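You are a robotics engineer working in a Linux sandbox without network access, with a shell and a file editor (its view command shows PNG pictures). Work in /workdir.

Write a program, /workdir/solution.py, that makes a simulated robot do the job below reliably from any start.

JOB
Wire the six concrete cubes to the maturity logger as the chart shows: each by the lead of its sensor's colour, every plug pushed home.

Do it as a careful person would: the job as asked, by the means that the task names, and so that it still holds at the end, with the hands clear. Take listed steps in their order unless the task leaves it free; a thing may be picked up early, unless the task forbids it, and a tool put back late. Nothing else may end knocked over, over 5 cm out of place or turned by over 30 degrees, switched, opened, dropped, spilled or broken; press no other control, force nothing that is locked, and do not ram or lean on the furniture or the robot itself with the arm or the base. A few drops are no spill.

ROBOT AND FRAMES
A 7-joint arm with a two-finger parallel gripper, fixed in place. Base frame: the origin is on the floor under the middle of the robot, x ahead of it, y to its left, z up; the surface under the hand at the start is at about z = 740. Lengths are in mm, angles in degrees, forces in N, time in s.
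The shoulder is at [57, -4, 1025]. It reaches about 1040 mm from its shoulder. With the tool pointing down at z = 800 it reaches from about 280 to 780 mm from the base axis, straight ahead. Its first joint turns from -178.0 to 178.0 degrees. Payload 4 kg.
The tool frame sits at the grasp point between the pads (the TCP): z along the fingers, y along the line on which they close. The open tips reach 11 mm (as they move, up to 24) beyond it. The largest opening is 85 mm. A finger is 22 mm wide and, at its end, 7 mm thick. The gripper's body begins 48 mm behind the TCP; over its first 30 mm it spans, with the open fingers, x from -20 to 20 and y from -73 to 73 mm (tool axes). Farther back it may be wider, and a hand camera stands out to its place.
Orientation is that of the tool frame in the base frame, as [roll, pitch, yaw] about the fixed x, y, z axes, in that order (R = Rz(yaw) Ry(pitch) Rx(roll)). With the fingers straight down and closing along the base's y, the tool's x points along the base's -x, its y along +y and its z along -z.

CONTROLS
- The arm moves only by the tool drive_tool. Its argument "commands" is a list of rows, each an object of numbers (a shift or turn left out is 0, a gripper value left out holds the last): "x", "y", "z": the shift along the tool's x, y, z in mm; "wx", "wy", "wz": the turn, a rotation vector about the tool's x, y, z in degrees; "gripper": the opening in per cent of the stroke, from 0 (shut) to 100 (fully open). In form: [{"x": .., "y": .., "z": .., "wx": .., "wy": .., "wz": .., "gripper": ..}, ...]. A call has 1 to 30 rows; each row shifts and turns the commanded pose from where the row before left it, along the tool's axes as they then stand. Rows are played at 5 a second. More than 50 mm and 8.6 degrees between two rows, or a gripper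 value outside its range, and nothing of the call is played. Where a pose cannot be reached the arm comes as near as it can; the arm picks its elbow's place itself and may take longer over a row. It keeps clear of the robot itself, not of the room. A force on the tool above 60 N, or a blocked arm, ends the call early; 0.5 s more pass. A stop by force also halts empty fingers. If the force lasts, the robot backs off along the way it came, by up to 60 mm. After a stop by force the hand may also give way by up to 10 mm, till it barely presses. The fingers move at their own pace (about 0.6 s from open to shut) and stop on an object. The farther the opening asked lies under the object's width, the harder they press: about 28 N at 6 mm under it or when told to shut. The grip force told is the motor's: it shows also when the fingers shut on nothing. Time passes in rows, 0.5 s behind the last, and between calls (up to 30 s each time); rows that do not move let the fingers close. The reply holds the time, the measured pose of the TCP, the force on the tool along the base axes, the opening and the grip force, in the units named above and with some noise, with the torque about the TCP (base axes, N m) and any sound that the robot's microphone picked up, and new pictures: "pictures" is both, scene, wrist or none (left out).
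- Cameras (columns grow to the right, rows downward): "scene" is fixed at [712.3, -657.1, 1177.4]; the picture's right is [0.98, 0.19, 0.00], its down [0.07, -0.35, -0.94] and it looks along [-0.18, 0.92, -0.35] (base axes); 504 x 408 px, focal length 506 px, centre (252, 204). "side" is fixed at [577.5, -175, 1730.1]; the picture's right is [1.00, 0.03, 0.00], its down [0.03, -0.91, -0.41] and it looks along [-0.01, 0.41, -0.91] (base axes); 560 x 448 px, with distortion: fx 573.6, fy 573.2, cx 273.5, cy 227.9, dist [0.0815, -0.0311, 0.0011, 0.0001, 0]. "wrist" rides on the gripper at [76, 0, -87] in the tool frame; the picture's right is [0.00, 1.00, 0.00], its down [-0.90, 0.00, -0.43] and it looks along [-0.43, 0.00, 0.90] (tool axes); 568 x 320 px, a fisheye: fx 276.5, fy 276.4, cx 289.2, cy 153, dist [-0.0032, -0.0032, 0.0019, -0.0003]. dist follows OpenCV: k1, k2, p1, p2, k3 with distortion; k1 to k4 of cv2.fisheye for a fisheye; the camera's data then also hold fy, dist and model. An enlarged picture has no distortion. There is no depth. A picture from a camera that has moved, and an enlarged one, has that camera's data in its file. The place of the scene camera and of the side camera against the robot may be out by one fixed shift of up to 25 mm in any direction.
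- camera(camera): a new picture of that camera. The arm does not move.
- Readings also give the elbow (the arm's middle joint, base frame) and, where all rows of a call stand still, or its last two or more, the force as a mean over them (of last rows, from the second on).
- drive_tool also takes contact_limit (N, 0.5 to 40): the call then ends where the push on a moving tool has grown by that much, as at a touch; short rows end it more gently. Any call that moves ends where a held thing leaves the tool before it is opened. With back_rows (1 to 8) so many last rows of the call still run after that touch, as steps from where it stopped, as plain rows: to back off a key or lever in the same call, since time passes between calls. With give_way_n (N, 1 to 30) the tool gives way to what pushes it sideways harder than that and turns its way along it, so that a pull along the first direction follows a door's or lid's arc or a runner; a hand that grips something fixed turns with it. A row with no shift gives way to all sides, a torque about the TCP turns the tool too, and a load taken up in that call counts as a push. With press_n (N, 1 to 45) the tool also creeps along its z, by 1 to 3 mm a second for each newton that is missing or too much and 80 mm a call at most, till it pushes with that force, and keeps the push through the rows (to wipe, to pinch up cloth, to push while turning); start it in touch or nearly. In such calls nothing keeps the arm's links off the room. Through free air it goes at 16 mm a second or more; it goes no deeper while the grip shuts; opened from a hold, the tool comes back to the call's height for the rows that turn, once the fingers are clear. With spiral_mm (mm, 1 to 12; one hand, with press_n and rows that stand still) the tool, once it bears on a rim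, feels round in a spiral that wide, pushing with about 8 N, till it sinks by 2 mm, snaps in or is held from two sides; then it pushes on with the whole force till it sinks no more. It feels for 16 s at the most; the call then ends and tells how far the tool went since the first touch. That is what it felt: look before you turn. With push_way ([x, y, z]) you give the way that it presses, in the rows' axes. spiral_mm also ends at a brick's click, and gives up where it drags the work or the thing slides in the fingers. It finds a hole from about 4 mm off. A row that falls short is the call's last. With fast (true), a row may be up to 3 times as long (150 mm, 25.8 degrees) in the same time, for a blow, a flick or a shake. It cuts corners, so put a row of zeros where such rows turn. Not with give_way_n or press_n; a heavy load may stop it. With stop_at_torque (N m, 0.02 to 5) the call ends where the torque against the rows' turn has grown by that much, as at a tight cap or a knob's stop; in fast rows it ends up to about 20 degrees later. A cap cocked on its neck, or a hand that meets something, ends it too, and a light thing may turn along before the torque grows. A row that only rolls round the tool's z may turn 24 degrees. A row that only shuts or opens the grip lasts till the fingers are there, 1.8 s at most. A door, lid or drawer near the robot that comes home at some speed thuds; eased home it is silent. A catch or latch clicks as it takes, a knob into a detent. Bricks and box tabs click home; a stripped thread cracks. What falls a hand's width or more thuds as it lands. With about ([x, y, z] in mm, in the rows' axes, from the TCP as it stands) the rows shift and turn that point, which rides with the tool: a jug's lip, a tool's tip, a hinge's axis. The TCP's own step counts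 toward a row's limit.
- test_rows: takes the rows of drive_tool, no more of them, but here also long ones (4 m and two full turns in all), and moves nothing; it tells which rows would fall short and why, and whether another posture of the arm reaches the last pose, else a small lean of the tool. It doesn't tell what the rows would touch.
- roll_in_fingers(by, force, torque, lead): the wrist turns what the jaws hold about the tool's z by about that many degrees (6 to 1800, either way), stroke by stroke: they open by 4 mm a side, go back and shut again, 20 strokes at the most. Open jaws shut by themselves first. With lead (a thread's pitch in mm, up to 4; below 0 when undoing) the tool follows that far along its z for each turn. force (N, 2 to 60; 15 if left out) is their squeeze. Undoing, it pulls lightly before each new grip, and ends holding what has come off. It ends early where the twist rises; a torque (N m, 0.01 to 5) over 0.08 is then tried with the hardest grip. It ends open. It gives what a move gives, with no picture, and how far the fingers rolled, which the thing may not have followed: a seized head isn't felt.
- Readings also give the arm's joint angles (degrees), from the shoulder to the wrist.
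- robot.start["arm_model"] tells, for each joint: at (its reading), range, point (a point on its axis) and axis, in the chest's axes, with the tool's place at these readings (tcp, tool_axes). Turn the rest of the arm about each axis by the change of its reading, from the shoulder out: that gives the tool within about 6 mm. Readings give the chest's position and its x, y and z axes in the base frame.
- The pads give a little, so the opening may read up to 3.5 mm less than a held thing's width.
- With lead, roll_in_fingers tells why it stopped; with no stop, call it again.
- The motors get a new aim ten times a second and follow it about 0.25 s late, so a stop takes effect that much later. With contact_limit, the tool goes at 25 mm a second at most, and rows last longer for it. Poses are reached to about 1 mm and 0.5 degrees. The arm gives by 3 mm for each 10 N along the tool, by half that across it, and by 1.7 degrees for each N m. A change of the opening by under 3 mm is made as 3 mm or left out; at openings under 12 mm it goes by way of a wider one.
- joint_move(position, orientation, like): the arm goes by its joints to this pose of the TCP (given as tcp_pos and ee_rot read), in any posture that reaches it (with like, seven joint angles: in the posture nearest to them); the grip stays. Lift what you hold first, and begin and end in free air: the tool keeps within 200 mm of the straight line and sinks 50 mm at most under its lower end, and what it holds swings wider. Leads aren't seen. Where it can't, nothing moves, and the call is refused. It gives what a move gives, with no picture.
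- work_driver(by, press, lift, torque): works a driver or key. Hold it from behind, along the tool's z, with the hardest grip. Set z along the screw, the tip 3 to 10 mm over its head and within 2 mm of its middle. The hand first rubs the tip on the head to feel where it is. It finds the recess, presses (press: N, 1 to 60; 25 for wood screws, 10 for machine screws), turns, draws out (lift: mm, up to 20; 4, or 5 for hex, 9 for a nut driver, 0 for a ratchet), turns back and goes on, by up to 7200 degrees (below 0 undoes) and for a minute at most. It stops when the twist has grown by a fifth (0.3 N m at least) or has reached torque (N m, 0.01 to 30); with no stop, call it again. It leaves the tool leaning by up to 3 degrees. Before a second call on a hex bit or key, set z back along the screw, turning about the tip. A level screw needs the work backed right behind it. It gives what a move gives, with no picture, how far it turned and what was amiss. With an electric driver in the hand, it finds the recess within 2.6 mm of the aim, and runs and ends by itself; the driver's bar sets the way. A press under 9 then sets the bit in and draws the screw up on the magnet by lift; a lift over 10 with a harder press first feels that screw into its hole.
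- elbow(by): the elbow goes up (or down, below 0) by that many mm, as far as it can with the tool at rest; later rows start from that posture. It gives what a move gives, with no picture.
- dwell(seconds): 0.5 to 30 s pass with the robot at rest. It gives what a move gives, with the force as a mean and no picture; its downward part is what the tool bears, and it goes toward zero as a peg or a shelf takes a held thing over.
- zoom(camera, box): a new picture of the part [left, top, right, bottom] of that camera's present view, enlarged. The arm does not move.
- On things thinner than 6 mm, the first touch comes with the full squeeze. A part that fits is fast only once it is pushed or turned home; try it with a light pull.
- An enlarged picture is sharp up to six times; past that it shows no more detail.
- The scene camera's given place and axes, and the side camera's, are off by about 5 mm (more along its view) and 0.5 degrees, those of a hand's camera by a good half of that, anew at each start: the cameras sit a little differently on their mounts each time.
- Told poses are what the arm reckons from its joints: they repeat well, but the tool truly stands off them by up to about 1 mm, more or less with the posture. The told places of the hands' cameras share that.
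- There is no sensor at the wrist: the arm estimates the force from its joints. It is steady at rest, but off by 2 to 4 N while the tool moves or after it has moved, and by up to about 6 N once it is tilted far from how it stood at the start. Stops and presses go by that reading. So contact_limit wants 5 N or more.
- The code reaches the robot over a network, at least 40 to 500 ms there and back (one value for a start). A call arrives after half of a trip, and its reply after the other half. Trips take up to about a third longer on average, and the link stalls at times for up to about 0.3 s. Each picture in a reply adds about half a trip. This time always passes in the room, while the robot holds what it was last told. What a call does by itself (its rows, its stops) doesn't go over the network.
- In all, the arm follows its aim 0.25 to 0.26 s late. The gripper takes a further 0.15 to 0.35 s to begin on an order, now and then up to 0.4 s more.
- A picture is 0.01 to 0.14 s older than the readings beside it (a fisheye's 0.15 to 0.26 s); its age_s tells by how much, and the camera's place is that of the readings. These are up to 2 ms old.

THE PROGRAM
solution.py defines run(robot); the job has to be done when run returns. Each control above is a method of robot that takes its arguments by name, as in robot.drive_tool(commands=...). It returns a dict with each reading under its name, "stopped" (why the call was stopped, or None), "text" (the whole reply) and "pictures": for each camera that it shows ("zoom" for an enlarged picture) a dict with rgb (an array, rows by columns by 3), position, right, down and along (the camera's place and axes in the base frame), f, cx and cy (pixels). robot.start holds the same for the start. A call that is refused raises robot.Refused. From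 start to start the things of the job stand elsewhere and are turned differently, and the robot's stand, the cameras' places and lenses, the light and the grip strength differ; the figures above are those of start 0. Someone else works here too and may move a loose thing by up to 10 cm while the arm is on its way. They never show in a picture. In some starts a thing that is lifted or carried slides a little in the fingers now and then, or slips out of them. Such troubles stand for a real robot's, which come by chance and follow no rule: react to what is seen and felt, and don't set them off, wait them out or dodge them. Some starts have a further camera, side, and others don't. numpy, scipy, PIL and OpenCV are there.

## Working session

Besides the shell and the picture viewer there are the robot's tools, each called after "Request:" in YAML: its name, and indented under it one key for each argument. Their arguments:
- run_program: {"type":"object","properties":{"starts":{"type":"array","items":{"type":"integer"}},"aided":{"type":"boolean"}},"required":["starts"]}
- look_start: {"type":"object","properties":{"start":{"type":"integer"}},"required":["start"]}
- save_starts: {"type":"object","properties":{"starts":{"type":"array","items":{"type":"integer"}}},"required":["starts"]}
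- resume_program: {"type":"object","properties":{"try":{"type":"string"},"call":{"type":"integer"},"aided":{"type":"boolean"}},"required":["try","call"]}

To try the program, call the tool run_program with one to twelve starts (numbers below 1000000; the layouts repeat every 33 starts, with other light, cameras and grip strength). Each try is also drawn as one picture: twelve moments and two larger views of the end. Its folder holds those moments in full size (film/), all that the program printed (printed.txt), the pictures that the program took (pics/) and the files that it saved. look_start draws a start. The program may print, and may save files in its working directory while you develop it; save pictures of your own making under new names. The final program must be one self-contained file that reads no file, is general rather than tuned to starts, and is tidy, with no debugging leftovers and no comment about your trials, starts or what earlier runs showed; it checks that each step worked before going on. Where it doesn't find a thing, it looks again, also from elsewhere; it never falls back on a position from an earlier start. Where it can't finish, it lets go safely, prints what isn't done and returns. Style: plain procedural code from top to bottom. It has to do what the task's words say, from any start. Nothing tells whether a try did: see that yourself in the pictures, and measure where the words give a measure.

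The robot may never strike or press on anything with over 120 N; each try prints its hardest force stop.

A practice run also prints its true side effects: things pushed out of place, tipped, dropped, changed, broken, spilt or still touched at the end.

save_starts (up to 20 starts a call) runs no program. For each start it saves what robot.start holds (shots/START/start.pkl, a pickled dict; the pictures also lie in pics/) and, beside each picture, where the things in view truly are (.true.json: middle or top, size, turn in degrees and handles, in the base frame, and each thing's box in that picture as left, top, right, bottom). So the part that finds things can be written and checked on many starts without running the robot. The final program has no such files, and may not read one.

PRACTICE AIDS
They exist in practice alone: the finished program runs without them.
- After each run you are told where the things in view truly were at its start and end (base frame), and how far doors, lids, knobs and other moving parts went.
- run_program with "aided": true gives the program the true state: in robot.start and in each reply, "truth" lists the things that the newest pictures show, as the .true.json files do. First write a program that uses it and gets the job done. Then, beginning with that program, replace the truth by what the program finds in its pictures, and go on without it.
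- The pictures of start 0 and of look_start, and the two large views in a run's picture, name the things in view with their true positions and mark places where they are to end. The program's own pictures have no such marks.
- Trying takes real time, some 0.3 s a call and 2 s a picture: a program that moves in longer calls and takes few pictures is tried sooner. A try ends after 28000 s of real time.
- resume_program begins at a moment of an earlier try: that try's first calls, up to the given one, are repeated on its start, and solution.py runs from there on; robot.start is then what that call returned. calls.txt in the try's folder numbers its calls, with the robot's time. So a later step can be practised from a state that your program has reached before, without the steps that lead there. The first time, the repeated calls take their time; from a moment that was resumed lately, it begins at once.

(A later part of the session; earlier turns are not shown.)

```bash
cd /workdir; sed -n 1,420p solution.py
```

```text
"""Wire six concrete cubes to the maturity logger as its chart shows."""
from itertools import permutations, product

import cv2
import numpy as np
from scipy.optimize import least_squares, linear_sum_assignment, minimize
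from scipy.spatial.distance import cdist
from scipy.spatial.transform import Rotation

# Sizes of the things on the bench, in mm.
BENCH_Z = 740.0
LOGGER_TOP = BENCH_Z + 51.3
CUBE_SIDE = 100.0
CUBE_TOP = BENCH_Z + CUBE_SIDE
SENSOR_TOP = CUBE_TOP + 15.3
SENSOR_RADIUS = 18.7
RING_RADIUS = 8.7
HOLE_RADIUS = 2.3
SOCKET_PITCH = 33.0
PLUG_RADIUS = 6.0
PLUG_Z = BENCH_Z + PLUG_RADIUS
BOOT_RADIUS = 3.8
BOOT_END, BARREL_BACK, BARREL_FRONT, PIN_TIP = -26.0, -18.0, 12.0, 26.0  # from the plug's middle
SEATED_BOOT = 29.0  # how far above its socket the boot of a plug that is home begins
SEAT_LEEWAY = 1.0
LEAD_LENGTH = 690.0  # from where a plug is held to the tip of the other plug
CHART_SIZE = (430.0, 305.0)
CHART_LEAN = 30.0
CHART_ROWS = 229.0 - 32.8 * np.arange(6)
SWATCH_COLUMN, SWATCH_SIZE, DIGIT_COLUMN = -64.0, (60.0, 18.0), 127.0
UP = np.array([0.0, 0.0, 1.0])
POST = (np.array([-90.0, 200.0, 1000.0]), np.eye(3), np.array([50.0, 50.0, 1000.0]))  # on the robot's stand
BENCH = (UP * BENCH_Z / 2, np.eye(3), np.array([2000.0, 2000.0, BENCH_Z / 2]))

# The hand, in mm and degrees.
CAMERA_PLACE = np.array([76.0, 0.0, -87.0])
PAD_HALF, PAD_END = 11.0, 23.1
PAD_CORNER = np.array([PAD_HALF, 0.0, PAD_END])
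OPENING, LOOSE_OPENING = 24.0, 16.0
PICK_TILT = 50.0
PINCH = 9.0  # how far behind its middle a plug is held
HOVER = 55.0
CARRY_HEIGHT = 870.0
PUSHES = [(18, 0, 0), (30, 0, 0), (36, 0, 0), (38, -3, 0), (40, 3, 0), (42, 0, -3), (44, 0, 3), (46, -5, 0), (48, 5, 0),
          (50, 0, -5), (50, 0, 5), (52, 0, 0)]  # forces in N on a plug: down, along the hand's facing and across it
GIVE = 0.45  # mm that the arm gives for each N
SWIVELS, FLIPS = np.tile(np.arange(-60, 61, 15.0), 2), np.repeat([0, 180], 9)  # the arm's postures for one pose
ROUGH_HAND = np.array([(10, 0, 22, 22), (0, 25, 0, 24), (0, -25, 0, 24), (0, 48, -50, 26), (0, -48, -50, 26), (0, 0, -60, 35),
                       (-35, 0, -88, 26), (78, 0, -88, 22), (58, 0, -150, 40), (0, 0, -125, 44), (0, 0, -185, 44),
                       (0, 0, -245, 44), (0, 0, -310, 60)], float)  # balls [x, y, z, radius] that cover the hand

# Views in which to look for plugs: along the row, away from the robot, the camera's distance and the least score.
WIDE_VIEW = 380
FIRST_VIEWS = [(0, 175, WIDE_VIEW, 0.5), (-180, 200, 330, 0.5), (180, 200, 330, 0.5)]
MORE_VIEWS = [(0, 220, 300, 0.33), (0, 100, 280, 0.33), (-260, 160, 330, 0.33), (260, 160, 330, 0.33), (-420, 160, 330, 0.4),
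              (420, 160, 330, 0.4)]

ENDS = ("logger", "sensor")
PATIENCE = 5000.0  # seconds after which no lead is taken up anew

# Each lead colour's hue, how far that may be off, and the saturation under which it isn't that colour.
HUES = {"red": (2, 10, 0.35), "yellow": (58, 12, 0.2), "green": (130, 28, 0.25),
        "blue": (214, 18, 0.3), "purple": (277, 24, 0.25)}
COLOURS = [*HUES, "white"]

# The digits 1 to 6 as pen strokes.
DIGITS = [[(1, 4), (5, 1), (5, 15), (1, 15), (9, 15)],
          [(1, 4), (3, 1), (7, 1), (9, 4), (8, 7), (2, 12), (1, 15), (9, 15)],
          [(1, 4), (3, 1), (7, 1), (9, 4), (5, 8), (9, 11), (7, 15), (3, 15), (1, 12)],
          [(7, 15), (7, 1), (1, 11), (9, 11)],
          [(8, 1), (2, 1), (1, 8), (5, 6), (9, 9), (8, 14), (4, 15), (1, 13)],
          [(9, 3), (6, 1), (2, 3), (1, 10), (3, 15), (7, 15), (9, 11), (7, 7), (1, 9)]]


# ---------------------------------------------------------------- geometry

def wrap(degrees):
    return (degrees + 180.0) % 360.0 - 180.0


def heading(vector):
    vector = np.asarray(vector, float)
    return np.degrees(np.arctan2(vector[..., 1], vector[..., 0]))


def level(degrees):
    """The horizontal unit vector with this heading."""
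    angle = np.radians(degrees)
    return np.stack([np.cos(angle), np.sin(angle), np.zeros_like(angle)], -1)


def hand_axes(pose):
    """The tool's axes for poses [x, y, z, facing, tilt, roll].

    The camera's side of the hand points to the heading 'facing'; 'tilt' swings the
    fingers towards that heading and 'roll' leans the hand sideways about it.
    """
    pose = np.asarray(pose, float)
    angles = np.stack([pose[..., 3], pose[..., 5], -pose[..., 4]], -1)
    return Rotation.from_euler("ZXY", angles, degrees=True).as_matrix() * [1, -1, -1]


def pose_with(point, place, facing, tilt, roll=0.0):
    """The poses that put a point given in the tool's frame at a place."""
    angles = np.stack(np.broadcast_arrays(facing, tilt, roll), -1).astype(float)
    pose = np.concatenate([np.zeros_like(angles), angles], -1)
    pose[..., :3] = place - (hand_axes(pose) @ np.asarray(point, float)[..., None])[..., 0]
    return pose


def shifted(pose, by):
    pose = np.array(pose, float)
    pose[..., :3] += by
    return pose


def pose_from(place, axes):
    angles = Rotation.from_matrix(axes * [1, -1, -1]).as_euler("ZXY", degrees=True)
    return np.concatenate([place, angles[..., [0, 2, 1]] * [1, -1, 1]], -1)


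def present_pose(job):
    reading = job["reading"]
    return pose_from(reading["tcp_pos"], Rotation.from_euler("xyz", reading["ee_rot"], degrees=True).as_matrix())


def in_base(poses, points):
    """Where points given in the tool's frame are, for each pose."""
    return poses[..., None, :3] + np.asarray(points, float) @ np.swapaxes(hand_axes(poses), -1, -2)


def combinations(*choices):
    """Every combination of the choices, as one flat array for each."""
    return [values.ravel().astype(float) for values in np.meshgrid(*choices)]


def to_bench(job, points):
    """Base frame to bench frame: along the row of sockets, away from the robot, up."""
    return (np.asarray(points, float) - job["origin"]) @ job["bench"]


def from_bench(job, points):
    return np.asarray(points, float) @ job["bench"].T + job["origin"]


# ---------------------------------------------------------------- pictures

def camera_axes(picture):
    return np.array([picture["right"], picture["down"], picture["along"]], float).T


def project(picture, points):
    """The pixels at which points show."""
    seen = (np.asarray(points, float) - picture["position"]) @ camera_axes(picture)
    off_axis = np.maximum(np.hypot(seen[..., 0], seen[..., 1]), 1e-9)
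    if picture.get("model") == "fisheye":
        scale = np.arctan2(off_axis, seen[..., 2]) / off_axis
    else:
        scale = 1 / np.maximum(seen[..., 2], 1e-3)
    return seen[..., :2] * (scale * picture["f"])[..., None] + [picture["cx"], picture["cy"]]


def sight_lines(picture, pixels):
    flat = (np.asarray(pixels, float) - [picture["cx"], picture["cy"]]) / picture["f"]
    if picture.get("model") == "fisheye":
        angle = np.maximum(np.linalg.norm(flat, axis=-1, keepdims=True), 1e-9)
        lines = np.concatenate([flat * np.sin(angle) / angle, np.cos(angle)], -1)
    else:
        lines = np.concatenate([flat, np.ones_like(flat[..., :1])], -1)
    lines = lines @ camera_axes(picture).T
    return lines / np.linalg.norm(lines, axis=-1, keepdims=True)


def at_height(picture, pixels, z):
    """The points at height z that show at these pixels."""
    lines = sight_lines(picture, pixels)
    return picture["position"] + lines * (z - picture["position"][2]) / lines[..., 2:]


def sample(picture, points, image=None):
    """The picture's colours at a grid of points; NaN outside the picture."""
    pixels = (project(picture, points) - 0.5).astype(np.float32)
    image = picture["rgb"] if image is None else image
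    return cv2.remap(image.astype(np.float32), pixels[..., 0], pixels[..., 1], cv2.INTER_LINEAR,
                     borderMode=cv2.BORDER_CONSTANT, borderValue=(np.nan,) * 4)


def plane_grid(centre, right, down, half_width, half_height, step):
    """A grid of points on a plane, in rows and columns like a picture of it."""
    across = np.arange(-round(half_width / step), round(half_width / step) + 1) * step
    along = np.arange(-round(half_height / step), round(half_height / step) + 1) * step
    return centre + across[None, :, None] * right + along[:, None, None] * down


def top_grid(centre, half, step, facing=0.0):
    return plane_grid(centre, level(facing), level(facing - 90), half, half, step)


def corrected(picture, error):
    """The picture with the hand camera's mounting error taken out."""
    axes = camera_axes(picture)
    turned = axes @ Rotation.from_rotvec(error[3:], degrees=True).as_matrix()
    return dict(picture, position=np.array(picture["position"]) + axes @ error[:3],
                right=turned[:, 0], down=turned[:, 1], along=turned[:, 2])


def close_up(job, centre, radius):
    """An enlarged picture, by the hand camera, of a ball round a place."""
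    note(job, job["robot"].dwell(seconds=0.5))
    lens, pose = job["lens"], present_pose(job)
    axes = hand_axes(pose)
    in_tool = (np.asarray(centre, float) - pose[:3]) @ axes
    column, row = project(lens, in_tool)
    half = lens["f"] * np.arctan(radius / np.linalg.norm(in_tool - lens["position"]))
    height, width = lens["rgb"].shape[:2]
    half = min(max(half, 30.0), height / 2)
    column, row = np.clip(column, half, width - half), np.clip(row, half, height - half)
    box = [float(v) for v in (column - half, row - half, column + half, row + half)]
    picture = job["robot"].zoom(camera="wrist", box=box)["pictures"]["zoom"]
    return corrected(picture, job["camera error"])


def lens_in_tool(job):
    """The hand camera's plain picture, with its place and axes in the tool's frame."""
    picture, pose = job["reading"]["pictures"]["wrist"], present_pose(job)
    axes = hand_axes(pose)
    lens = dict(picture, position=(np.array(picture["position"]) - pose[:3]) @ axes)
    for name in ("right", "down", "along"):
        lens[name] = np.array(picture[name]) @ axes
    return lens


# ---------------------------------------------------------------- reach and room

def arm_sizes(start):
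    model = start["arm_model"]
    points = np.array(model["point"]) + start["chest position"]
    tcp = np.array(model["tcp"]) + start["chest position"]
    return {"shoulder": np.array([points[0, 0], points[0, 1], points[1, 2]]),
            "upper": np.linalg.norm(points[3] - points[1]),
            "fore": np.linalg.norm(points[5] - points[3]),
            "hand": np.linalg.norm(tcp - points[5]),
            "range": np.array(model["range"])}


def turned(axis, angles):
    """The matrices of turns about the y or z axis."""
    cos, sin = np.cos(np.radians(angles)), np.sin(np.radians(angles))
    one, nil = np.ones_like(cos), np.zeros_like(cos)
    rows = [[cos, nil, sin], [nil, one, nil], [-sin, nil, cos]] if axis == "y" else [[cos, -sin, nil], [sin, cos, nil], [nil, nil, one]]
    return np.moveaxis(np.array(rows), (0, 1), (-2, -1))


def ball_joint(axes):
    """The angles about z, y and z that give these axes."""
    return np.degrees([np.arctan2(axes[..., 1, 2], axes[..., 0, 2]), np.arccos(np.clip(axes[..., 2, 2], -1, 1)),
                       np.arctan2(axes[..., 2, 1], -axes[..., 2, 0])])


def postures(job, poses):
    """For each pose and each posture of elbow and wrist: the joint angles, and their least distance from a limit."""
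    arm, poses = job["arm"], np.atleast_2d(poses)[:, None]
    axes = hand_axes(poses[:, 0])[:, None]
    wrist = poses[..., :3] - arm["hand"] * axes[..., 2] - arm["shoulder"]
    span, upper, fore = np.linalg.norm(wrist, axis=-1), arm["upper"], arm["fore"]
    bend = np.arccos(np.clip((span ** 2 - upper ** 2 - fore ** 2) / (2 * upper * fore), -1, 1))
    rise, bend = np.degrees([np.arctan2(fore * np.sin(bend), upper + fore * np.cos(bend)), bend])
    upper_axes = (turned("z", heading(wrist)) @ turned("y", np.degrees(np.arccos(wrist[..., 2] / span)))
                  @ turned("z", SWIVELS) @ turned("y", -rise))
    swing, lean, twist = ball_joint(upper_axes)
    back = np.abs(wrap(swing - heading(wrist))) > 90
    roll, flex, spin = ball_joint(np.swapaxes(upper_axes @ turned("y", bend), -1, -2) @ axes * [-1, -1, 1])
    joints = np.stack([wrap(swing + 180 * back), np.where(back, -lean, lean), wrap(180 * back - twist), bend + 0 * twist,
                       wrap(FLIPS - roll), np.where(FLIPS, -flex, flex), wrap(FLIPS - spin)], -1)
    spare = np.minimum(joints - arm["range"][:, 0], arm["range"][:, 1] - joints).min(-1)
    elbow_room = room_for((arm["shoulder"] + upper * upper_axes[..., 2])[..., None, :], 110, job["walls"])
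    return joints, np.minimum.reduce([spare, joints[..., 3] - 15, flex - 10, elbow_room / 4 + 2])


def spare_along(job, stages):
    """For each posture, the least distance from a limit while the hand passes through a few stages, each a set of poses."""
    joints, spares = zip(*[postures(job, poses) for poses in stages])
    jumps = np.ptp(joints, axis=0).max(-1) > 90
    return np.minimum(np.min(spares, 0), 20) - 0.06 * np.abs(SWIVELS) - 20 * jumps


def spare_at(job, poses, heights=(0.0,)):
    """For each pose and posture, the least distance from a limit while the hand rises by these heights."""
    return spare_along(job, [shifted(poses, UP * height) for height in heights])


def poses_at(job, joints):
    """The poses that rows of joint angles give."""
    arm = job["arm"]
    upper = Rotation.from_euler("ZYZ", joints[:, :3] * [1, 1, -1], degrees=True)
    fore = upper * Rotation.from_euler("Y", joints[:, 3:4], degrees=True)
    axes = (fore * Rotation.from_euler("ZYZ", joints[:, 4:] * [-1, 1, -1], degrees=True)).as_matrix() * [-1, -1, 1]
    wrist = arm["shoulder"] + arm["upper"] * upper.apply(UP) + arm["fore"] * fore.apply(UP)
    return pose_from(wrist + arm["hand"] * axes[:, :, 2], axes)


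def hand_balls(opening):
    """Balls [x, y, z, radius] in the tool's frame that cover the hand."""
    inner = opening / 2
    balls = [(x, inner + 3.5, z, 3.5) for x in (-7.5, 0, 7.5) for z in (19.5, 12, 4, -4, -11)]
    balls += [(x, inner + 10, z, 4) for x in (-6, 6) for z in (13, 4, -5)]
    for part in np.linspace(0, 1, 6):
        balls += [(x, (inner + 20) * (1 - part) + 61 * part, -20 - 42 * part, 7) for x in (-8, 8)]
        balls += [(x, (inner + 6) * (1 - part) + 14 * part, -20 - 45 * part, 7) for x in (-13, 13)]
    balls += [(0, 45, -70, 14), (0, 22, -72, 20)]
    balls += [(-45, 9, z, 11) for z in (-74, -86, -98)] + [(60, 30, -154, 20)]
    balls += [(x, -y, z, radius) for x, y, z, radius in balls]
    balls += [(80, 0, -84, 19), (55, 0, -99, 10), (60, 0, -154, 20)]
    balls += [(27 * np.cos(a), 27 * np.sin(a), -94, 11) for a in np.arange(12) * np.pi / 6]
    balls += [(0, 0, z, 42) for z in range(-125, -280, -30)] + [(0, 0, -310, 60)]
    return np.array(balls, float)


def block(centre, facing, size, lean=0.0):
    """An obstacle: a box with its middle, its axes and half its size."""
    axes = Rotation.from_euler("ZX", [facing, -lean], degrees=True).as_matrix()
    return np.asarray(centre, float), axes, np.asarray(size, float) / 2


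def room_for(points, radii, blocks):
    """The least gap between each set of balls and the obstacles."""
    gap = np.full(points.shape[:-2], np.inf)
    for centre, axes, half in blocks:
        beyond = np.abs((points - centre) @ axes) - half
        distance = np.linalg.norm(np.maximum(beyond, 0), axis=-1) + np.minimum(beyond.max(-1), 0)
        gap = np.minimum(gap, (distance - radii).min(-1))
    return gap


def hand_room(job, poses, opening, more=()):
    """For each pose, the hand's gap to the things on the bench and to the bench itself."""
    balls = hand_balls(opening)
    points = in_base(np.atleast_2d(poses), balls[:, :3])
    gap = room_for(points, balls[:, 3], [*job["obstacles"].values(), *more])
    behind_pads = balls[:, 2] < -15
    above_bench = (points[:, behind_pads, 2] - balls[behind_pads, 3]).min(1) - BENCH_Z
    return np.minimum(gap, above_bench)


def rough_room(job, poses):
    """For each pose, roughly the hand's gap to the bench, the things on it and the leads that stand up from them."""
    return room_for(in_base(poses, ROUGH_HAND[:, :3]), ROUGH_HAND[:, 3], [*job["obstacles"].values(), *job["cables"].values(), BENCH])


def room_between(job, ones, others, count):
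    """The hand's least gap while the joints move evenly from each of some postures to each of the others."""
    return rough_room(job, poses_at(job, np.linspace(ones, others, count).reshape(-1, 7))).reshape(count, -1).min(0)


def bench_block(job, low, high):
    """An obstacle between two corners given in the bench's frame."""
    return block(from_bench(job, np.add(low, high) / 2), job["angle"], np.subtract(high, low))


# ---------------------------------------------------------------- moving

def note(job, reading):
    job["reading"] = reading
    job["clicks"] += str(reading.get("heard")).count("snap")
    return reading


def line_of_poses(start, goal, step):
    change = goal - start
    change[3] = wrap(change[3])
    count = max(np.linalg.norm(change[:3]) / step, (np.linalg.norm(change[3:5]) + abs(change[5])) / 7.5, 1)
    return start + np.linspace(0, 1, int(np.ceil(count)) + 1)[1:, None] * change


def rows_through(start, poses):
    poses = np.vstack([start, poses])
    axes = hand_axes(poses)
    back = axes[:-1].transpose(0, 2, 1)
    shifts = (back @ np.diff(poses[:, :3], axis=0)[:, :, None])[:, :, 0]
    turns = Rotation.from_matrix(back @ axes[1:]).as_rotvec(degrees=True)
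    return [dict(zip(("x", "y", "z", "wx", "wy", "wz"), map(float, row))) for row in np.c_[shifts, turns]]


def miss(job, goal):
    """How far the hand is from poses, with a degree counted as 2 mm."""
    pose = present_pose(job)
    angle = Rotation.from_matrix(hand_axes(pose).T @ hand_axes(goal)).magnitude()
    return np.linalg.norm(pose[:3] - goal[..., :3], axis=-1) + 2 * np.degrees(angle)


def go(job, *goals, opening=None, step=40.0, **options):
    """Drive in straight lines through poses; True if nothing stopped the arm. A hand that feels its way ends at ease."""
    starts = [present_pose(job), *goals]
    rows = rows_through(starts[0], np.vstack([line_of_poses(*ends, step) for ends in zip(starts, goals)])) + [{"x": 0.0}]
    if opening is not None:
        rows[0]["gripper"] = float(opening / 0.85)
    for first in range(0, len(rows), 30):
        if note(job, job["robot"].drive_tool(commands=rows[first:first + 30], **options))["stopped"]:
            return False
    if "contact_limit" in options and 1.5 < miss(job, goals[-1]) < 30:
        note(job, job["robot"].drive_tool(commands=rows_through(goals[-1], line_of_poses(goals[-1], present_pose(job), 20))))
    return True


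def set_fingers(job, opening):
    rows = [{"gripper": float(opening / 0.85)}, {"x": 0.0}, {"x": 0.0}]
    return note(job, job["robot"].drive_tool(commands=rows))["gripper_width"]


def stages_between(job, start, goal, turn, berth):
    """Poses on the way to a goal.

    With a berth, an end at the row of sockets is passed that far behind the row, and the hand turns before it leaves the
    logger's back, where a lead hangs slack and can't wind round it.
    """
    legs = [[start], [np.r_[goal[:3], start[3] + turn, goal[4:]]]]
    if berth:
        ends = to_bench(job, [start[:3], goal[:3]])
        middle = np.clip(min(ends[:, 0], key=abs), -80, 80)
        for leg, (along, away, z) in zip(legs, ends):
```

```bash
cd /workdir; sed -n 420,860p solution.py
```

```text
        for leg, (along, away, z) in zip(legs, ends):
            if away < berth - 30:
                places = [[along + np.clip((middle - along) / 3, -60, 60), berth, z], [middle, berth + 30, z]]
                leg += [np.r_[place, leg[0][3:]] for place in from_bench(job, places)]
    corners = legs[0] + legs[1][::-1]
    counts = [int(max(np.linalg.norm(change[:2]) / 45, np.abs(change[3:]).max() / 14)) + 2 for change in np.diff(corners, axis=0)]
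    return np.vstack([np.linspace(*ends, count)[:-1] for *ends, count in zip(corners, corners[1:], counts)] + corners[-1:])


def route(job, starts, start_costs, stages, least_height, onward, flip_toll):
    """The cheapest ways from some postures through stages to above the last one: for each posture there, its cost and way.

    Each stage may be raised, tilted or moved in or out, and the wrist may flip at it where the hand has room to swing.
    """
    lift, tilt, outward = combinations([0, 35, 70, 110, 160, 220], [0, -20, 20, -40, 40], [0, -50, 50, -110])
    aside = 0.04 * np.abs(tilt) + 0.03 * np.abs(outward)
    twin = np.roll(np.arange(len(lift) * len(FLIPS)).reshape(len(lift), -1), len(FLIPS) // 2, 1).ravel()
    ways, totals = np.array(starts, float)[:, None], np.array(start_costs, float)
    for number, stage in enumerate(stages):
        poses = shifted(np.tile(stage, (len(lift), 1)), outward[:, None] * level(heading(stage[:3] - job["arm"]["shoulder"])))
        poses[:, 2], poses[:, 4] = np.maximum(stage[2], least_height + lift), stage[4] + tilt
        joints, spare = postures(job, poses)
        room = rough_room(job, poses)
        costs = np.maximum(25 - room, 0) + 3 * np.maximum(8 - room, 0) + 0.015 * lift + aside * (30 if number == 0 else 1)
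        costs = costs[:, None] + 0.01 * np.abs(SWIVELS)
        if number == len(stages) - 1:
            spare = np.minimum(spare, spare_at(job, stage, [0, -onward]))
            jumps = np.abs(joints - postures(job, stage)[0]).max(-1) > 90
            costs += np.maximum(14 - spare, 0) + 5000 * (jumps | (aside[:, None] > 0))
        costs, joints = (costs + np.maximum(7 - spare, 0) + 200 * np.maximum(2 - spare, 0)).ravel(), joints.reshape(-1, 7)

        alive = totals < totals.min() + 175 + flip_toll
        sums = totals[alive, None] + cdist(ways[alive, -1], joints, "sqeuclidean") / 400
        ways, totals = np.concatenate([ways[alive][sums.argmin(0)], joints[:, None]], 1), sums.min(0) + costs
        spin = np.abs((joints - joints[twin]) @ [0, 0, 0, 0, 1, 0, 1])
        by_flip = totals[twin] + costs + flip_toll + joints[:, 5] ** 2 / 40 + spin / 3
        flips = np.nonzero(by_flip < np.minimum(totals, totals.min() + 175 + flip_toll))[0]
        if len(flips):
            flips = flips[room_between(job, joints[twin[flips]], joints[flips], 7) > 25]
        ways[flips], totals[flips] = ways[twin[flips]], by_flip[flips]
        ways = np.concatenate([ways, joints[:, None]], 1)
    best = totals.reshape(len(lift), -1).argmin(0) * len(FLIPS) + np.arange(len(FLIPS))
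    return totals[best], ways[best]


def corners_of(job, way):
    """As few of a way's postures as keep the hand near it, and as clear, when the joints move evenly between them."""
    way = np.vstack([np.linspace(one, other, int(np.abs(other - one).max() / 40) + 2)[:-1]
                     for one, other in zip(way, way[1:]) if np.any(one != other)] + [way[-1:]])
    poses, first, corners = poses_at(job, way), 0, []
    room = np.minimum(rough_room(job, poses), 30)
    while first < len(way) - 1:
        for last in range(len(way) - 1, first, -1):
            passed = poses_at(job, np.linspace(way[first], way[last], 30))
            gaps = cdist(passed[:, :3], np.vstack(np.linspace(poses[first:last, :3], poses[first + 1:last + 1, :3], 6)))
            if max(gaps.min(0).max(), gaps.min(1).max()) < 25 and np.abs(way[last] - way[first]).max() < 130:
                if np.all(rough_room(job, passed) > room[first + gaps.argmin(1) % (last - first)] - 12):
                    break
        corners.append(way[last])
        first = last
    return corners


def ways_to(job, start, starts, start_costs, goal, with_lead, least_height, onward):
    """For each posture above a goal, the cost of the best way there and its joint angles.

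    With a lead in tow, the hand keeps behind the row of sockets, turns the shorter way and doesn't flip, where that can be done.
    """
    turn, found = wrap(goal[3] - start[3]), []
    other_turn = turn - np.copysign(360, turn)
    choices = [(turn, 130, 0), (turn, 80, 40), (other_turn, 130, 100), (turn, 0, 150)] if with_lead else [(turn, 0, 0), (other_turn, 0, 10)]
    for turn, berth, toll in choices:
        if all(costs.min() > toll + 30 for costs, _ in found):
            stages = stages_between(job, start, goal, turn, berth)
            found.append(route(job, starts, start_costs + toll, stages, least_height, onward, 150 if with_lead else 25))
    best = np.argmin([costs for costs, _ in found], 0)
    return np.min([costs for costs, _ in found], 0), [found[choice][1][posture] for posture, choice in enumerate(best)]


def move_joints(job, joints, halvings=4):
    """Move the joints evenly to these angles, in shorter pieces where the robot finds no way; True if it got there."""
    pose = poses_at(job, joints[None])[0]
    angles = Rotation.from_matrix(hand_axes(pose)).as_euler("xyz", degrees=True)
    try:
        reading = job["robot"].joint_move(position=pose[:3].tolist(), orientation=angles.tolist(), like=joints.tolist())
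    except job["robot"].Refused:
        halfway = (job["reading"]["joint angles"] + joints) / 2
        return halvings > 0 and move_joints(job, halfway, halvings - 1) and move_joints(job, joints, halvings - 1)
    return not note(job, reading)["stopped"]


def travel(job, goal, least_height=830.0, onward=0.0, later_costs=0.0):
    """Go up, over and down to a pose from which the hand is to go so far on down; True if it got there.

    A lead is towed in short steps, and where it begins to pull the hand takes the last step back.
    """
    towing, most_pull = holding(job), max(13, pull(job) + 4)
    costs, ways = ways_to(job, present_pose(job), [job["reading"]["joint angles"]], np.zeros(1), goal, towing, least_height, onward)
    way = ways[np.argmin(costs + later_costs)]
    for corner in corners_of(job, way):
        length = np.linalg.norm(poses_at(job, corner[None])[0, :3] - present_pose(job)[:3])
        steps = np.linspace(job["reading"]["joint angles"], corner, 2 + towing * int(length / 110))
        for before, joints in zip(steps, steps[1:]):
            blocked = not move_joints(job, joints) and job["reading"]["stopped"]
            if blocked or towing and pull(job) > most_pull:
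                job["snags"] += 1
                move_joints(job, before)
                return False
    if np.linalg.norm(present_pose(job)[:2] - goal[:2]) > 40:
        return False
    if miss(job, goal) > 2 and not go(job, goal, contact_limit=15):
        return False
    return miss(job, goal) < 10


def holding(job):
    return job["reading"]["gripper_width"] > 0.8 and job["reading"]["gripper_force"] > 5


def pull(job):
    return np.linalg.norm(job["reading"]["wrist_force"])


def look_at(job, target, distance, radius, slope=0.0, facing=None):
    """A picture of a place from about this distance and slope off the vertical."""
    facing = heading(target - job["arm"]["shoulder"]) if facing is None else facing
    turn, lean, farther = combinations(np.arange(-90, 91, 15), np.arange(-30, 46, 5), [0, 40, 80, 140])
    aim = CAMERA_PLACE + (distance + farther)[:, None] * [-np.sin(np.radians(18)), 0, np.cos(np.radians(18))]
    poses = pose_with(aim, target, facing + turn, slope + lean + 18)
    cost = np.abs(lean) + 0.1 * np.abs(turn) + 0.15 * farther + 20 * np.maximum(6 - spare_at(job, poses).max(1), 0)
    cost += 5 * np.maximum(30 - hand_room(job, poses, 85, job["cables"].values()), 0)
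    if miss(job, poses[cost.argmin()]) > 5:
        travel(job, poses[cost.argmin()])
    if job["reading"]["gripper_width"] < 80:
        set_fingers(job, 85)
    return close_up(job, target, radius)


# ---------------------------------------------------------------- seeing the logger

def orange_places(pictures):
    """Places where the pictures show the logger's orange, the largest patch first."""
    found = []
    for picture in pictures:
        hsv = cv2.cvtColor(cv2.GaussianBlur(picture["rgb"], (3, 3), 0), cv2.COLOR_RGB2HSV)
        mask = cv2.morphologyEx(cv2.inRange(hsv, (8, 150, 60), (20, 255, 255)), cv2.MORPH_OPEN, np.ones((3, 3)))
        count, _, stats, middles = cv2.connectedComponentsWithStats(mask)
        for i in range(1, count):
            if sight_lines(picture, middles[i])[2] < -0.1:
                place = at_height(picture, middles[i], (BENCH_Z + LOGGER_TOP) / 2)
                area = stats[i, cv2.CC_STAT_AREA] * (np.linalg.norm(place - picture["position"]) / picture["f"]) ** 2
                if 250 < np.hypot(*place[:2]) < 850:
                    found.append((area, place))
    return [place for _, place in sorted(found, key=lambda item: -item[0])]


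def socket_row(picture, near, half, angles):
    """The best match for six white rings in a row: its score, middle and heading."""
    grid = top_grid(np.array([*near[:2], LOGGER_TOP]), half, 1.0)
    grey = np.nan_to_num(sample(picture, grid).mean(2))
    radius = np.hypot(*np.mgrid[-13:14, -13:14])
    ring = cv2.GaussianBlur(((radius > 2.5) & (radius < RING_RADIUS)).astype(np.float32), (0, 0), 0.8)
    match = np.pad(cv2.matchTemplate(grey, ring, cv2.TM_CCOEFF_NORMED), 13)
    match = cv2.dilate(np.clip(match, 0, 1), np.ones((3, 3)))
    best = (0.0, near, 0.0)
    for angle in angles:
        steps = np.round((np.arange(6)[:, None] - 2.5) * SOCKET_PITCH * level(-angle)[[1, 0]]).astype(int)
        score = np.mean([np.roll(match, step, (0, 1)) for step in steps], 0)
        if score.max() > best[0]:
            best = (score.max(), grid.reshape(-1, 3)[score.argmax()], angle)
    return best


def fit_circle(picture, near, radius, leeway):
    """A level circular edge of about this radius: its middle, its radius and the share of it seen."""
    spokes = level(np.arange(0, 360, 5.0))
    step = 0.15
    centre = np.array(near, float)
    for band in (leeway, leeway / 2, 1.2):
        radii = radius + np.arange(-band, band + step, step)
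        colours = sample(picture, centre + spokes[:, None] * radii[None, :, None])
        colours = cv2.GaussianBlur(colours, (9, 1), 1.5)
        edges = np.nan_to_num(np.linalg.norm(np.gradient(colours, axis=1), axis=2))
        clear = edges.max(1) > max(1.0, 0.2 * np.percentile(edges.max(1), 80))
        if clear.sum() < 20:
            return centre, radius, 0.0
        points = spokes[clear, :2] * radii[edges.argmax(1)][clear, None]
        fit = least_squares(lambda c: np.linalg.norm(points - c[:2], axis=1) - c[2], [0, 0, radius],
                            loss="cauchy", f_scale=0.25)
        centre[:2] += fit.x[:2]
    return centre, fit.x[2], np.sum(np.abs(fit.fun) < 0.4) / len(spokes)


def socket_places(middle, angle):
    return middle + (np.arange(6)[:, None] - 2.5) * SOCKET_PITCH * level(angle)


def ring_sighting(picture, middle, angle):
    """Which of the logger's rings show clearly, and at which pixels."""
    score, seen, _ = socket_row(picture, middle, 110, [angle])
    guess = seen if score > 0.6 and np.linalg.norm(seen - middle) < 15 else middle
    fits = [fit_circle(picture, place, RING_RADIUS, 4) for place in socket_places(guess, angle)]
    clear = [k for k, (_, radius, share) in enumerate(fits) if share > 0.6 and abs(radius - RING_RADIUS) < 0.7]
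    return picture, clear, project(picture, np.array([fit[0] for fit in fits]))[clear]


def fit_logger(sightings, middle, angle):
    """The hand camera's mounting error and the logger's middle and heading, from several views."""
    def misfit(unknown):
        places = socket_places(unknown[6:9], unknown[9])
        errors = [unknown[:3] / [3, 3, 5], unknown[3:6] / 0.25, [(unknown[8] - LOGGER_TOP) / 0.1]]
        for picture, clear, pixels in sightings:
            if clear:
                scale = np.linalg.norm(middle - picture["position"]) / picture["f"]
                off = (project(corrected(picture, unknown[:6]), places[clear]) - pixels) * scale
                errors += [off.mean(0) / 0.6, 2 * np.arcsinh((off - off.mean(0)).ravel() / 0.3)]
        return np.concatenate(errors)

    fit = least_squares(misfit, np.r_[np.zeros(6), middle, angle])
    return fit.x[:6], fit.x[6:9], fit.x[9]


# ---------------------------------------------------------------- colours and outlines

def ramp(value, low, high):
    return np.clip((value - low) / (high - low), 0, 1)


def disc(size):
    return cv2.getStructuringElement(cv2.MORPH_ELLIPSE, (size, size))


def colour_shares(rgb, usual):
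    """How much each pixel looks like each lead colour, and like black; 'usual' is the bench's brightness."""
    hue, saturation, value = np.moveaxis(cv2.cvtColor(rgb.astype(np.float32), cv2.COLOR_RGB2HSV), -1, 0)
    lit = ramp(value / usual, 0.3, 0.45)
    shares = {name: lit * ramp(np.abs(wrap(hue - own)), width + 8, width) * ramp(saturation, pale, pale + 0.12)
              for name, (own, width, pale) in HUES.items()}
    yellowness = (rgb[..., :2].min(-1) - np.float32(rgb[..., 2])) / usual
    shares["yellow"] *= ramp(yellowness - np.median(yellowness[value > 0.7 * usual]), 0.1, 0.24)
    tinge = max(0.09, np.median(saturation[value > 0.7 * usual]) - 0.15)
    shares["white"] = ramp(saturation, tinge + 0.08, tinge) * ramp(value / usual, 0.7, 0.9)
    shares["black"] = ramp(value / usual, 0.62, 0.42) * ramp(saturation, 0.55, 0.4)
    return shares


def edge_directions(colours):
    """For each pixel the doubled angle of its edge, as a complex number of size 1 where the edge is clear."""
    colours = cv2.GaussianBlur(np.log(colours + 20), (0, 0), 0.8)
    slope = np.nan_to_num(np.gradient(colours, axis=1) - 1j * np.gradient(colours, axis=0))
    return (slope ** 2).sum(2) / ((np.abs(slope) ** 2).sum(2) + 6e-4)


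def outline_match(edges, outline, normals):
    """How well an outline, given in pixels to the right and up, fits at each pixel."""
    reach = int(np.abs(outline).max()) + 2
    kernel = np.zeros((2 * reach + 1,) * 2, complex)
    columns, rows = np.round(outline[:, :2] * [1, -1]).astype(int).T + reach
    np.add.at(kernel, (rows, columns), np.exp(2j * np.radians(normals)) / len(outline))
    return (cv2.filter2D(edges.real.copy(), -1, kernel.real.copy(), borderType=cv2.BORDER_CONSTANT)
            + cv2.filter2D(edges.imag.copy(), -1, kernel.imag.copy(), borderType=cv2.BORDER_CONSTANT))


def peaks(score, least, apart):
    """The rows and columns of a map's peaks, the highest first."""
    score = score.astype(np.float32)
    rows, columns = np.nonzero((score >= cv2.dilate(score, np.ones((apart, apart)))) & (score > least))
    order = np.argsort(-score[rows, columns])
    return rows[order], columns[order]


# ---------------------------------------------------------------- seeing the cubes

def sensors_in(picture, near, half):
    """The sensors round a place: discs with a dark hole. Each has its score, place and colour."""
    grid = top_grid(np.array([*near[:2], SENSOR_TOP]), half, 1.0)
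    colours = sample(picture, grid)
    around = np.arange(0, 360, 3.0)
    rim = outline_match(edge_directions(colours), SENSOR_RADIUS * level(around), around)
    value = np.nan_to_num(colours.max(2))
    hole = 1 - cv2.erode(value, np.ones((5, 5))) / (cv2.blur(value, (17, 17)) + 1)
    score = rim * (0.6 + 0.4 * ramp(hole, 0.1, 0.35))
    found = []
    for row, column in zip(*peaks(score, 0.4, 41)):
        face = grid[row, column] + level(around)[:, None] * np.arange(8, 16)[:, None]
        rgb = np.nanmedian(sample(picture, face), (0, 1))
        found.append({"score": score[row, column], "place": grid[row, column], "rgb": rgb})
    return found


def colour_misfits(rgb):
    """How far a colour is from each lead colour."""
    hue, saturation, _ = cv2.cvtColor(np.float32([[rgb]]), cv2.COLOR_RGB2HSV)[0, 0]
    misfits = {name: abs(wrap(hue - own)) / 30 + 2 * ramp(saturation, 0.25, 0.05) for name, (own, _, _) in HUES.items()}
    misfits["white"] = 8 * saturation
    return np.array([misfits[name] for name in COLOURS])


def cube_under(picture, sensor, angle):
    """The obstacle that the cube under a sensor makes, found by the edges of its top."""
    grid = top_grid(np.array([*sensor[:2], CUBE_TOP]), 95, 1.0)
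    edges = edge_directions(sample(picture, grid))
    best = (-1.0, None, None)
    for facing in angle + np.arange(-44, 45, 2.0):
        normals = np.repeat(facing + np.arange(4) * 90, 45)
        outline = CUBE_SIDE / 2 * level(normals) + np.tile(np.arange(-44, 45, 2), 4)[:, None] * level(normals + 90)
        score = outline_match(edges, outline, normals)[75:116, 75:116]
        if score.max() > best[0]:
            best = (score.max(), grid[75:116, 75:116].reshape(-1, 3)[score.argmax()], facing)
    return block(best[1] - UP * CUBE_SIDE / 2, best[2], [CUBE_SIDE] * 3)


def hole_near(picture, near, leeway):
    """The socket's dark hole near a place, and how well it matches."""
    step, reach = 0.2, 35
    grid = top_grid(near, leeway + reach * step, step)
    value = np.nan_to_num(sample(picture, grid).max(2))
    dark = np.hypot(*np.mgrid[-reach:reach + 1, -reach:reach + 1]) * step < HOLE_RADIUS
    match = cv2.matchTemplate(-value, cv2.GaussianBlur(dark.astype(np.float32), (0, 0), 2), cv2.TM_CCOEFF_NORMED)
    return grid[reach:-reach, reach:-reach].reshape(-1, 3)[match.argmax()], match.max()


# ---------------------------------------------------------------- reading the chart

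def oblongs(mask):
    """The left and right ends, in pixels, of the three largest oblong patches in a mask."""
    mask = cv2.morphologyEx(mask.astype(np.uint8), cv2.MORPH_OPEN, np.ones((7, 7)))
    found = []
    for outline in sorted(cv2.findContours(mask, cv2.RETR_EXTERNAL, cv2.CHAIN_APPROX_NONE)[0], key=len, reverse=True):
        box = cv2.minAreaRect(outline)
        if cv2.contourArea(outline) > 0.7 * np.prod(box[1]) and 2 < max(box[1]) / min(box[1]) < 7:
            corners = np.array(sorted(cv2.boxPoints(box).tolist())) + 0.5
            found.append(corners.reshape(2, 2, 2).mean(1))
    return found[:3]


def swatches_in(picture):
    """The chart's coloured swatches, top row first: one oblong of each colour, in a close column."""
    shares = colour_shares(picture["rgb"], np.median(picture["rgb"].max(2)))
    columns = [np.array(column) for column in product(*[oblongs(shares[name] > 0.5) for name in HUES])]
    if not columns:
        return []
    column = min(columns, key=lambda ends: ends[:, :, 0].std(0).sum() + 0.2 * ends[:, :, 1].std(0).sum())
    return sorted(zip(HUES, column), key=lambda item: item[1][:, 1].mean())


def on_chart(stand, right, up):
    """Points on the chart, whose lower edge has its middle and heading in 'stand'."""
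    axes = Rotation.from_euler("ZX", [stand[2], -CHART_LEAN], degrees=True).as_matrix()
    right, up = np.broadcast_arrays(right, up)
    return np.array([stand[0], stand[1], BENCH_Z]) + right[..., None] * axes[:, 0] + up[..., None] * axes[:, 2]


def glyph(ink):
    """A mask of a digit, cut to its outline and brought to a common size."""
    left, top, width, height = cv2.boundingRect(ink)
    cut = cv2.resize(ink[top:top + height, left:left + width].astype(np.float32), (16, 24), interpolation=cv2.INTER_AREA)
    cut = cv2.GaussianBlur(cut, (0, 0), 1.0)
    return (cut - cut.mean()).ravel() / (cut.std() * np.sqrt(cut.size) + 1e-9)


def read_chart(picture, angle):
    """Each colour's channel and where the chart stands; None if it doesn't read clearly."""
    swatches = swatches_in(picture)
    if not swatches:
        return None
    pixels = np.array([ends for _, ends in swatches])
    ends = SWATCH_COLUMN + np.array([-0.5, 0.5]) * SWATCH_SIZE[0]
    guess = [*at_height(picture, pixels[-1, 0], BENCH_Z + CHART_ROWS[-1])[:2], angle]
    fits = [least_squares(lambda stand: (project(picture, on_chart(stand, ends, np.delete(CHART_ROWS, gap)[:, None]))
                                         - pixels).ravel(), guess) for gap in range(6)]
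    white_row = int(np.argmin([fit.cost for fit in fits]))
    stand, names = fits[white_row].x, [name for name, _ in swatches]
    names.insert(white_row, "white")

    glyphs = []
    for height in CHART_ROWS:
        cell = on_chart(stand, DIGIT_COLUMN + np.arange(-40, 40, 0.5), height - np.arange(-24, 24, 0.5)[:, None])
        grey = np.nan_to_num(sample(picture, cell).mean(2))
        ink = (grey < (np.median(grey) + np.percentile(grey, 1)) / 2).astype(np.uint8)
        _, labels, stats, middles = cv2.connectedComponentsWithStats(ink)
        tall = [i for i in range(1, len(stats)) if 32 < stats[i, cv2.CC_STAT_HEIGHT] < 70]
        if not tall:
            return None
        glyphs.append(glyph((labels == min(tall, key=lambda i: np.linalg.norm(middles[i] - [80, 48]))).astype(np.uint8)))
    drawn = [glyph(cv2.polylines(np.zeros((110, 80), np.uint8), [np.int32(pen) * 5 + 12], False, 1, 13)) for pen in DIGITS]
    likeness = np.array(glyphs) @ np.array(drawn).T
    rows, digits = linear_sum_assignment(-likeness)
    if likeness[rows, digits].min() < 0.6 or fits[white_row].cost > 200:
        return None
    return {name: int(digit) + 1 for name, digit in zip(names, digits)}, stand


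# ---------------------------------------------------------------- seeing the plugs

def patch(back, front, inner, outer):
    """Points [along, across] on both sides of a plug's axis."""
    across = np.arange(inner, outer + 0.1)
    return np.stack(np.meshgrid(np.arange(back, front + 0.1), np.r_[-across, across]), -1).reshape(-1, 2)


PLUG_PATTERN = {"barrel": patch(BARREL_BACK + 1, BARREL_FRONT - 1, 0.5, 5),
                "beside": np.vstack([patch(BARREL_BACK, BARREL_FRONT, 7, 9), patch(BARREL_FRONT + 1, BARREL_FRONT + 4, 3, 7),
                                     patch(BARREL_BACK - 4, BARREL_BACK - 1, 0.5, 7)]),
                "boot": patch(BOOT_END + 2, BARREL_BACK - 1, 0.5, 2),
                "beside boot": patch(BOOT_END, BARREL_BACK - 2, 6, 8)}


def plug_score(mean_over, own, black):
    """How much like a plug something is, from the means of two maps over the parts of the pattern."""
    body = mean_over(own, "barrel") - mean_over(own, "beside")
    boot = mean_over(black, "boot") - 0.6 * mean_over(black, "beside boot")
    return body * (0.5 + 0.5 * np.clip(boot, 0, 1))


def shares_of(picture):
    return colour_shares(picture["rgb"], np.percentile(picture["rgb"].max(2), 65))


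def score_at(picture, own, black, place, pin):
    """The score for a plug at a place, with its pin along a direction."""
    across = np.cross(pin, place - picture["position"])
    axes = np.array([pin, across / np.linalg.norm(across)])
    return plug_score(lambda image, part: np.nan_to_num(sample(picture, place + PLUG_PATTERN[part][None] @ axes, image)).mean(),
                      own, black)


def plugs_in(picture, colour, near, half):
    """The plugs of a colour that lie level round a place, the clearest first."""
    shares = shares_of(picture)
    if colour != "white":
        gleam = int(5 * picture["f"] / np.linalg.norm(near - picture["position"])) * 2 + 1
        closed = cv2.morphologyEx(np.float32(shares[colour]), cv2.MORPH_CLOSE, disc(gleam))
        shares[colour] = np.where(picture["rgb"].max(2) > 235, closed, shares[colour])
    grid = top_grid(near, half, 1.0)
    own, black = (np.nan_to_num(sample(picture, grid, shares[name])) for name in (colour, "black"))
    headings = np.arange(0, 360, 10.0)
    scores = []
    for way in headings:
        def mean_over(image, part):
            columns, rows = np.round(PLUG_PATTERN[part] @ level(np.array([way, way + 90]))[:, :2] * [1, -1]).astype(int).T + 28
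```

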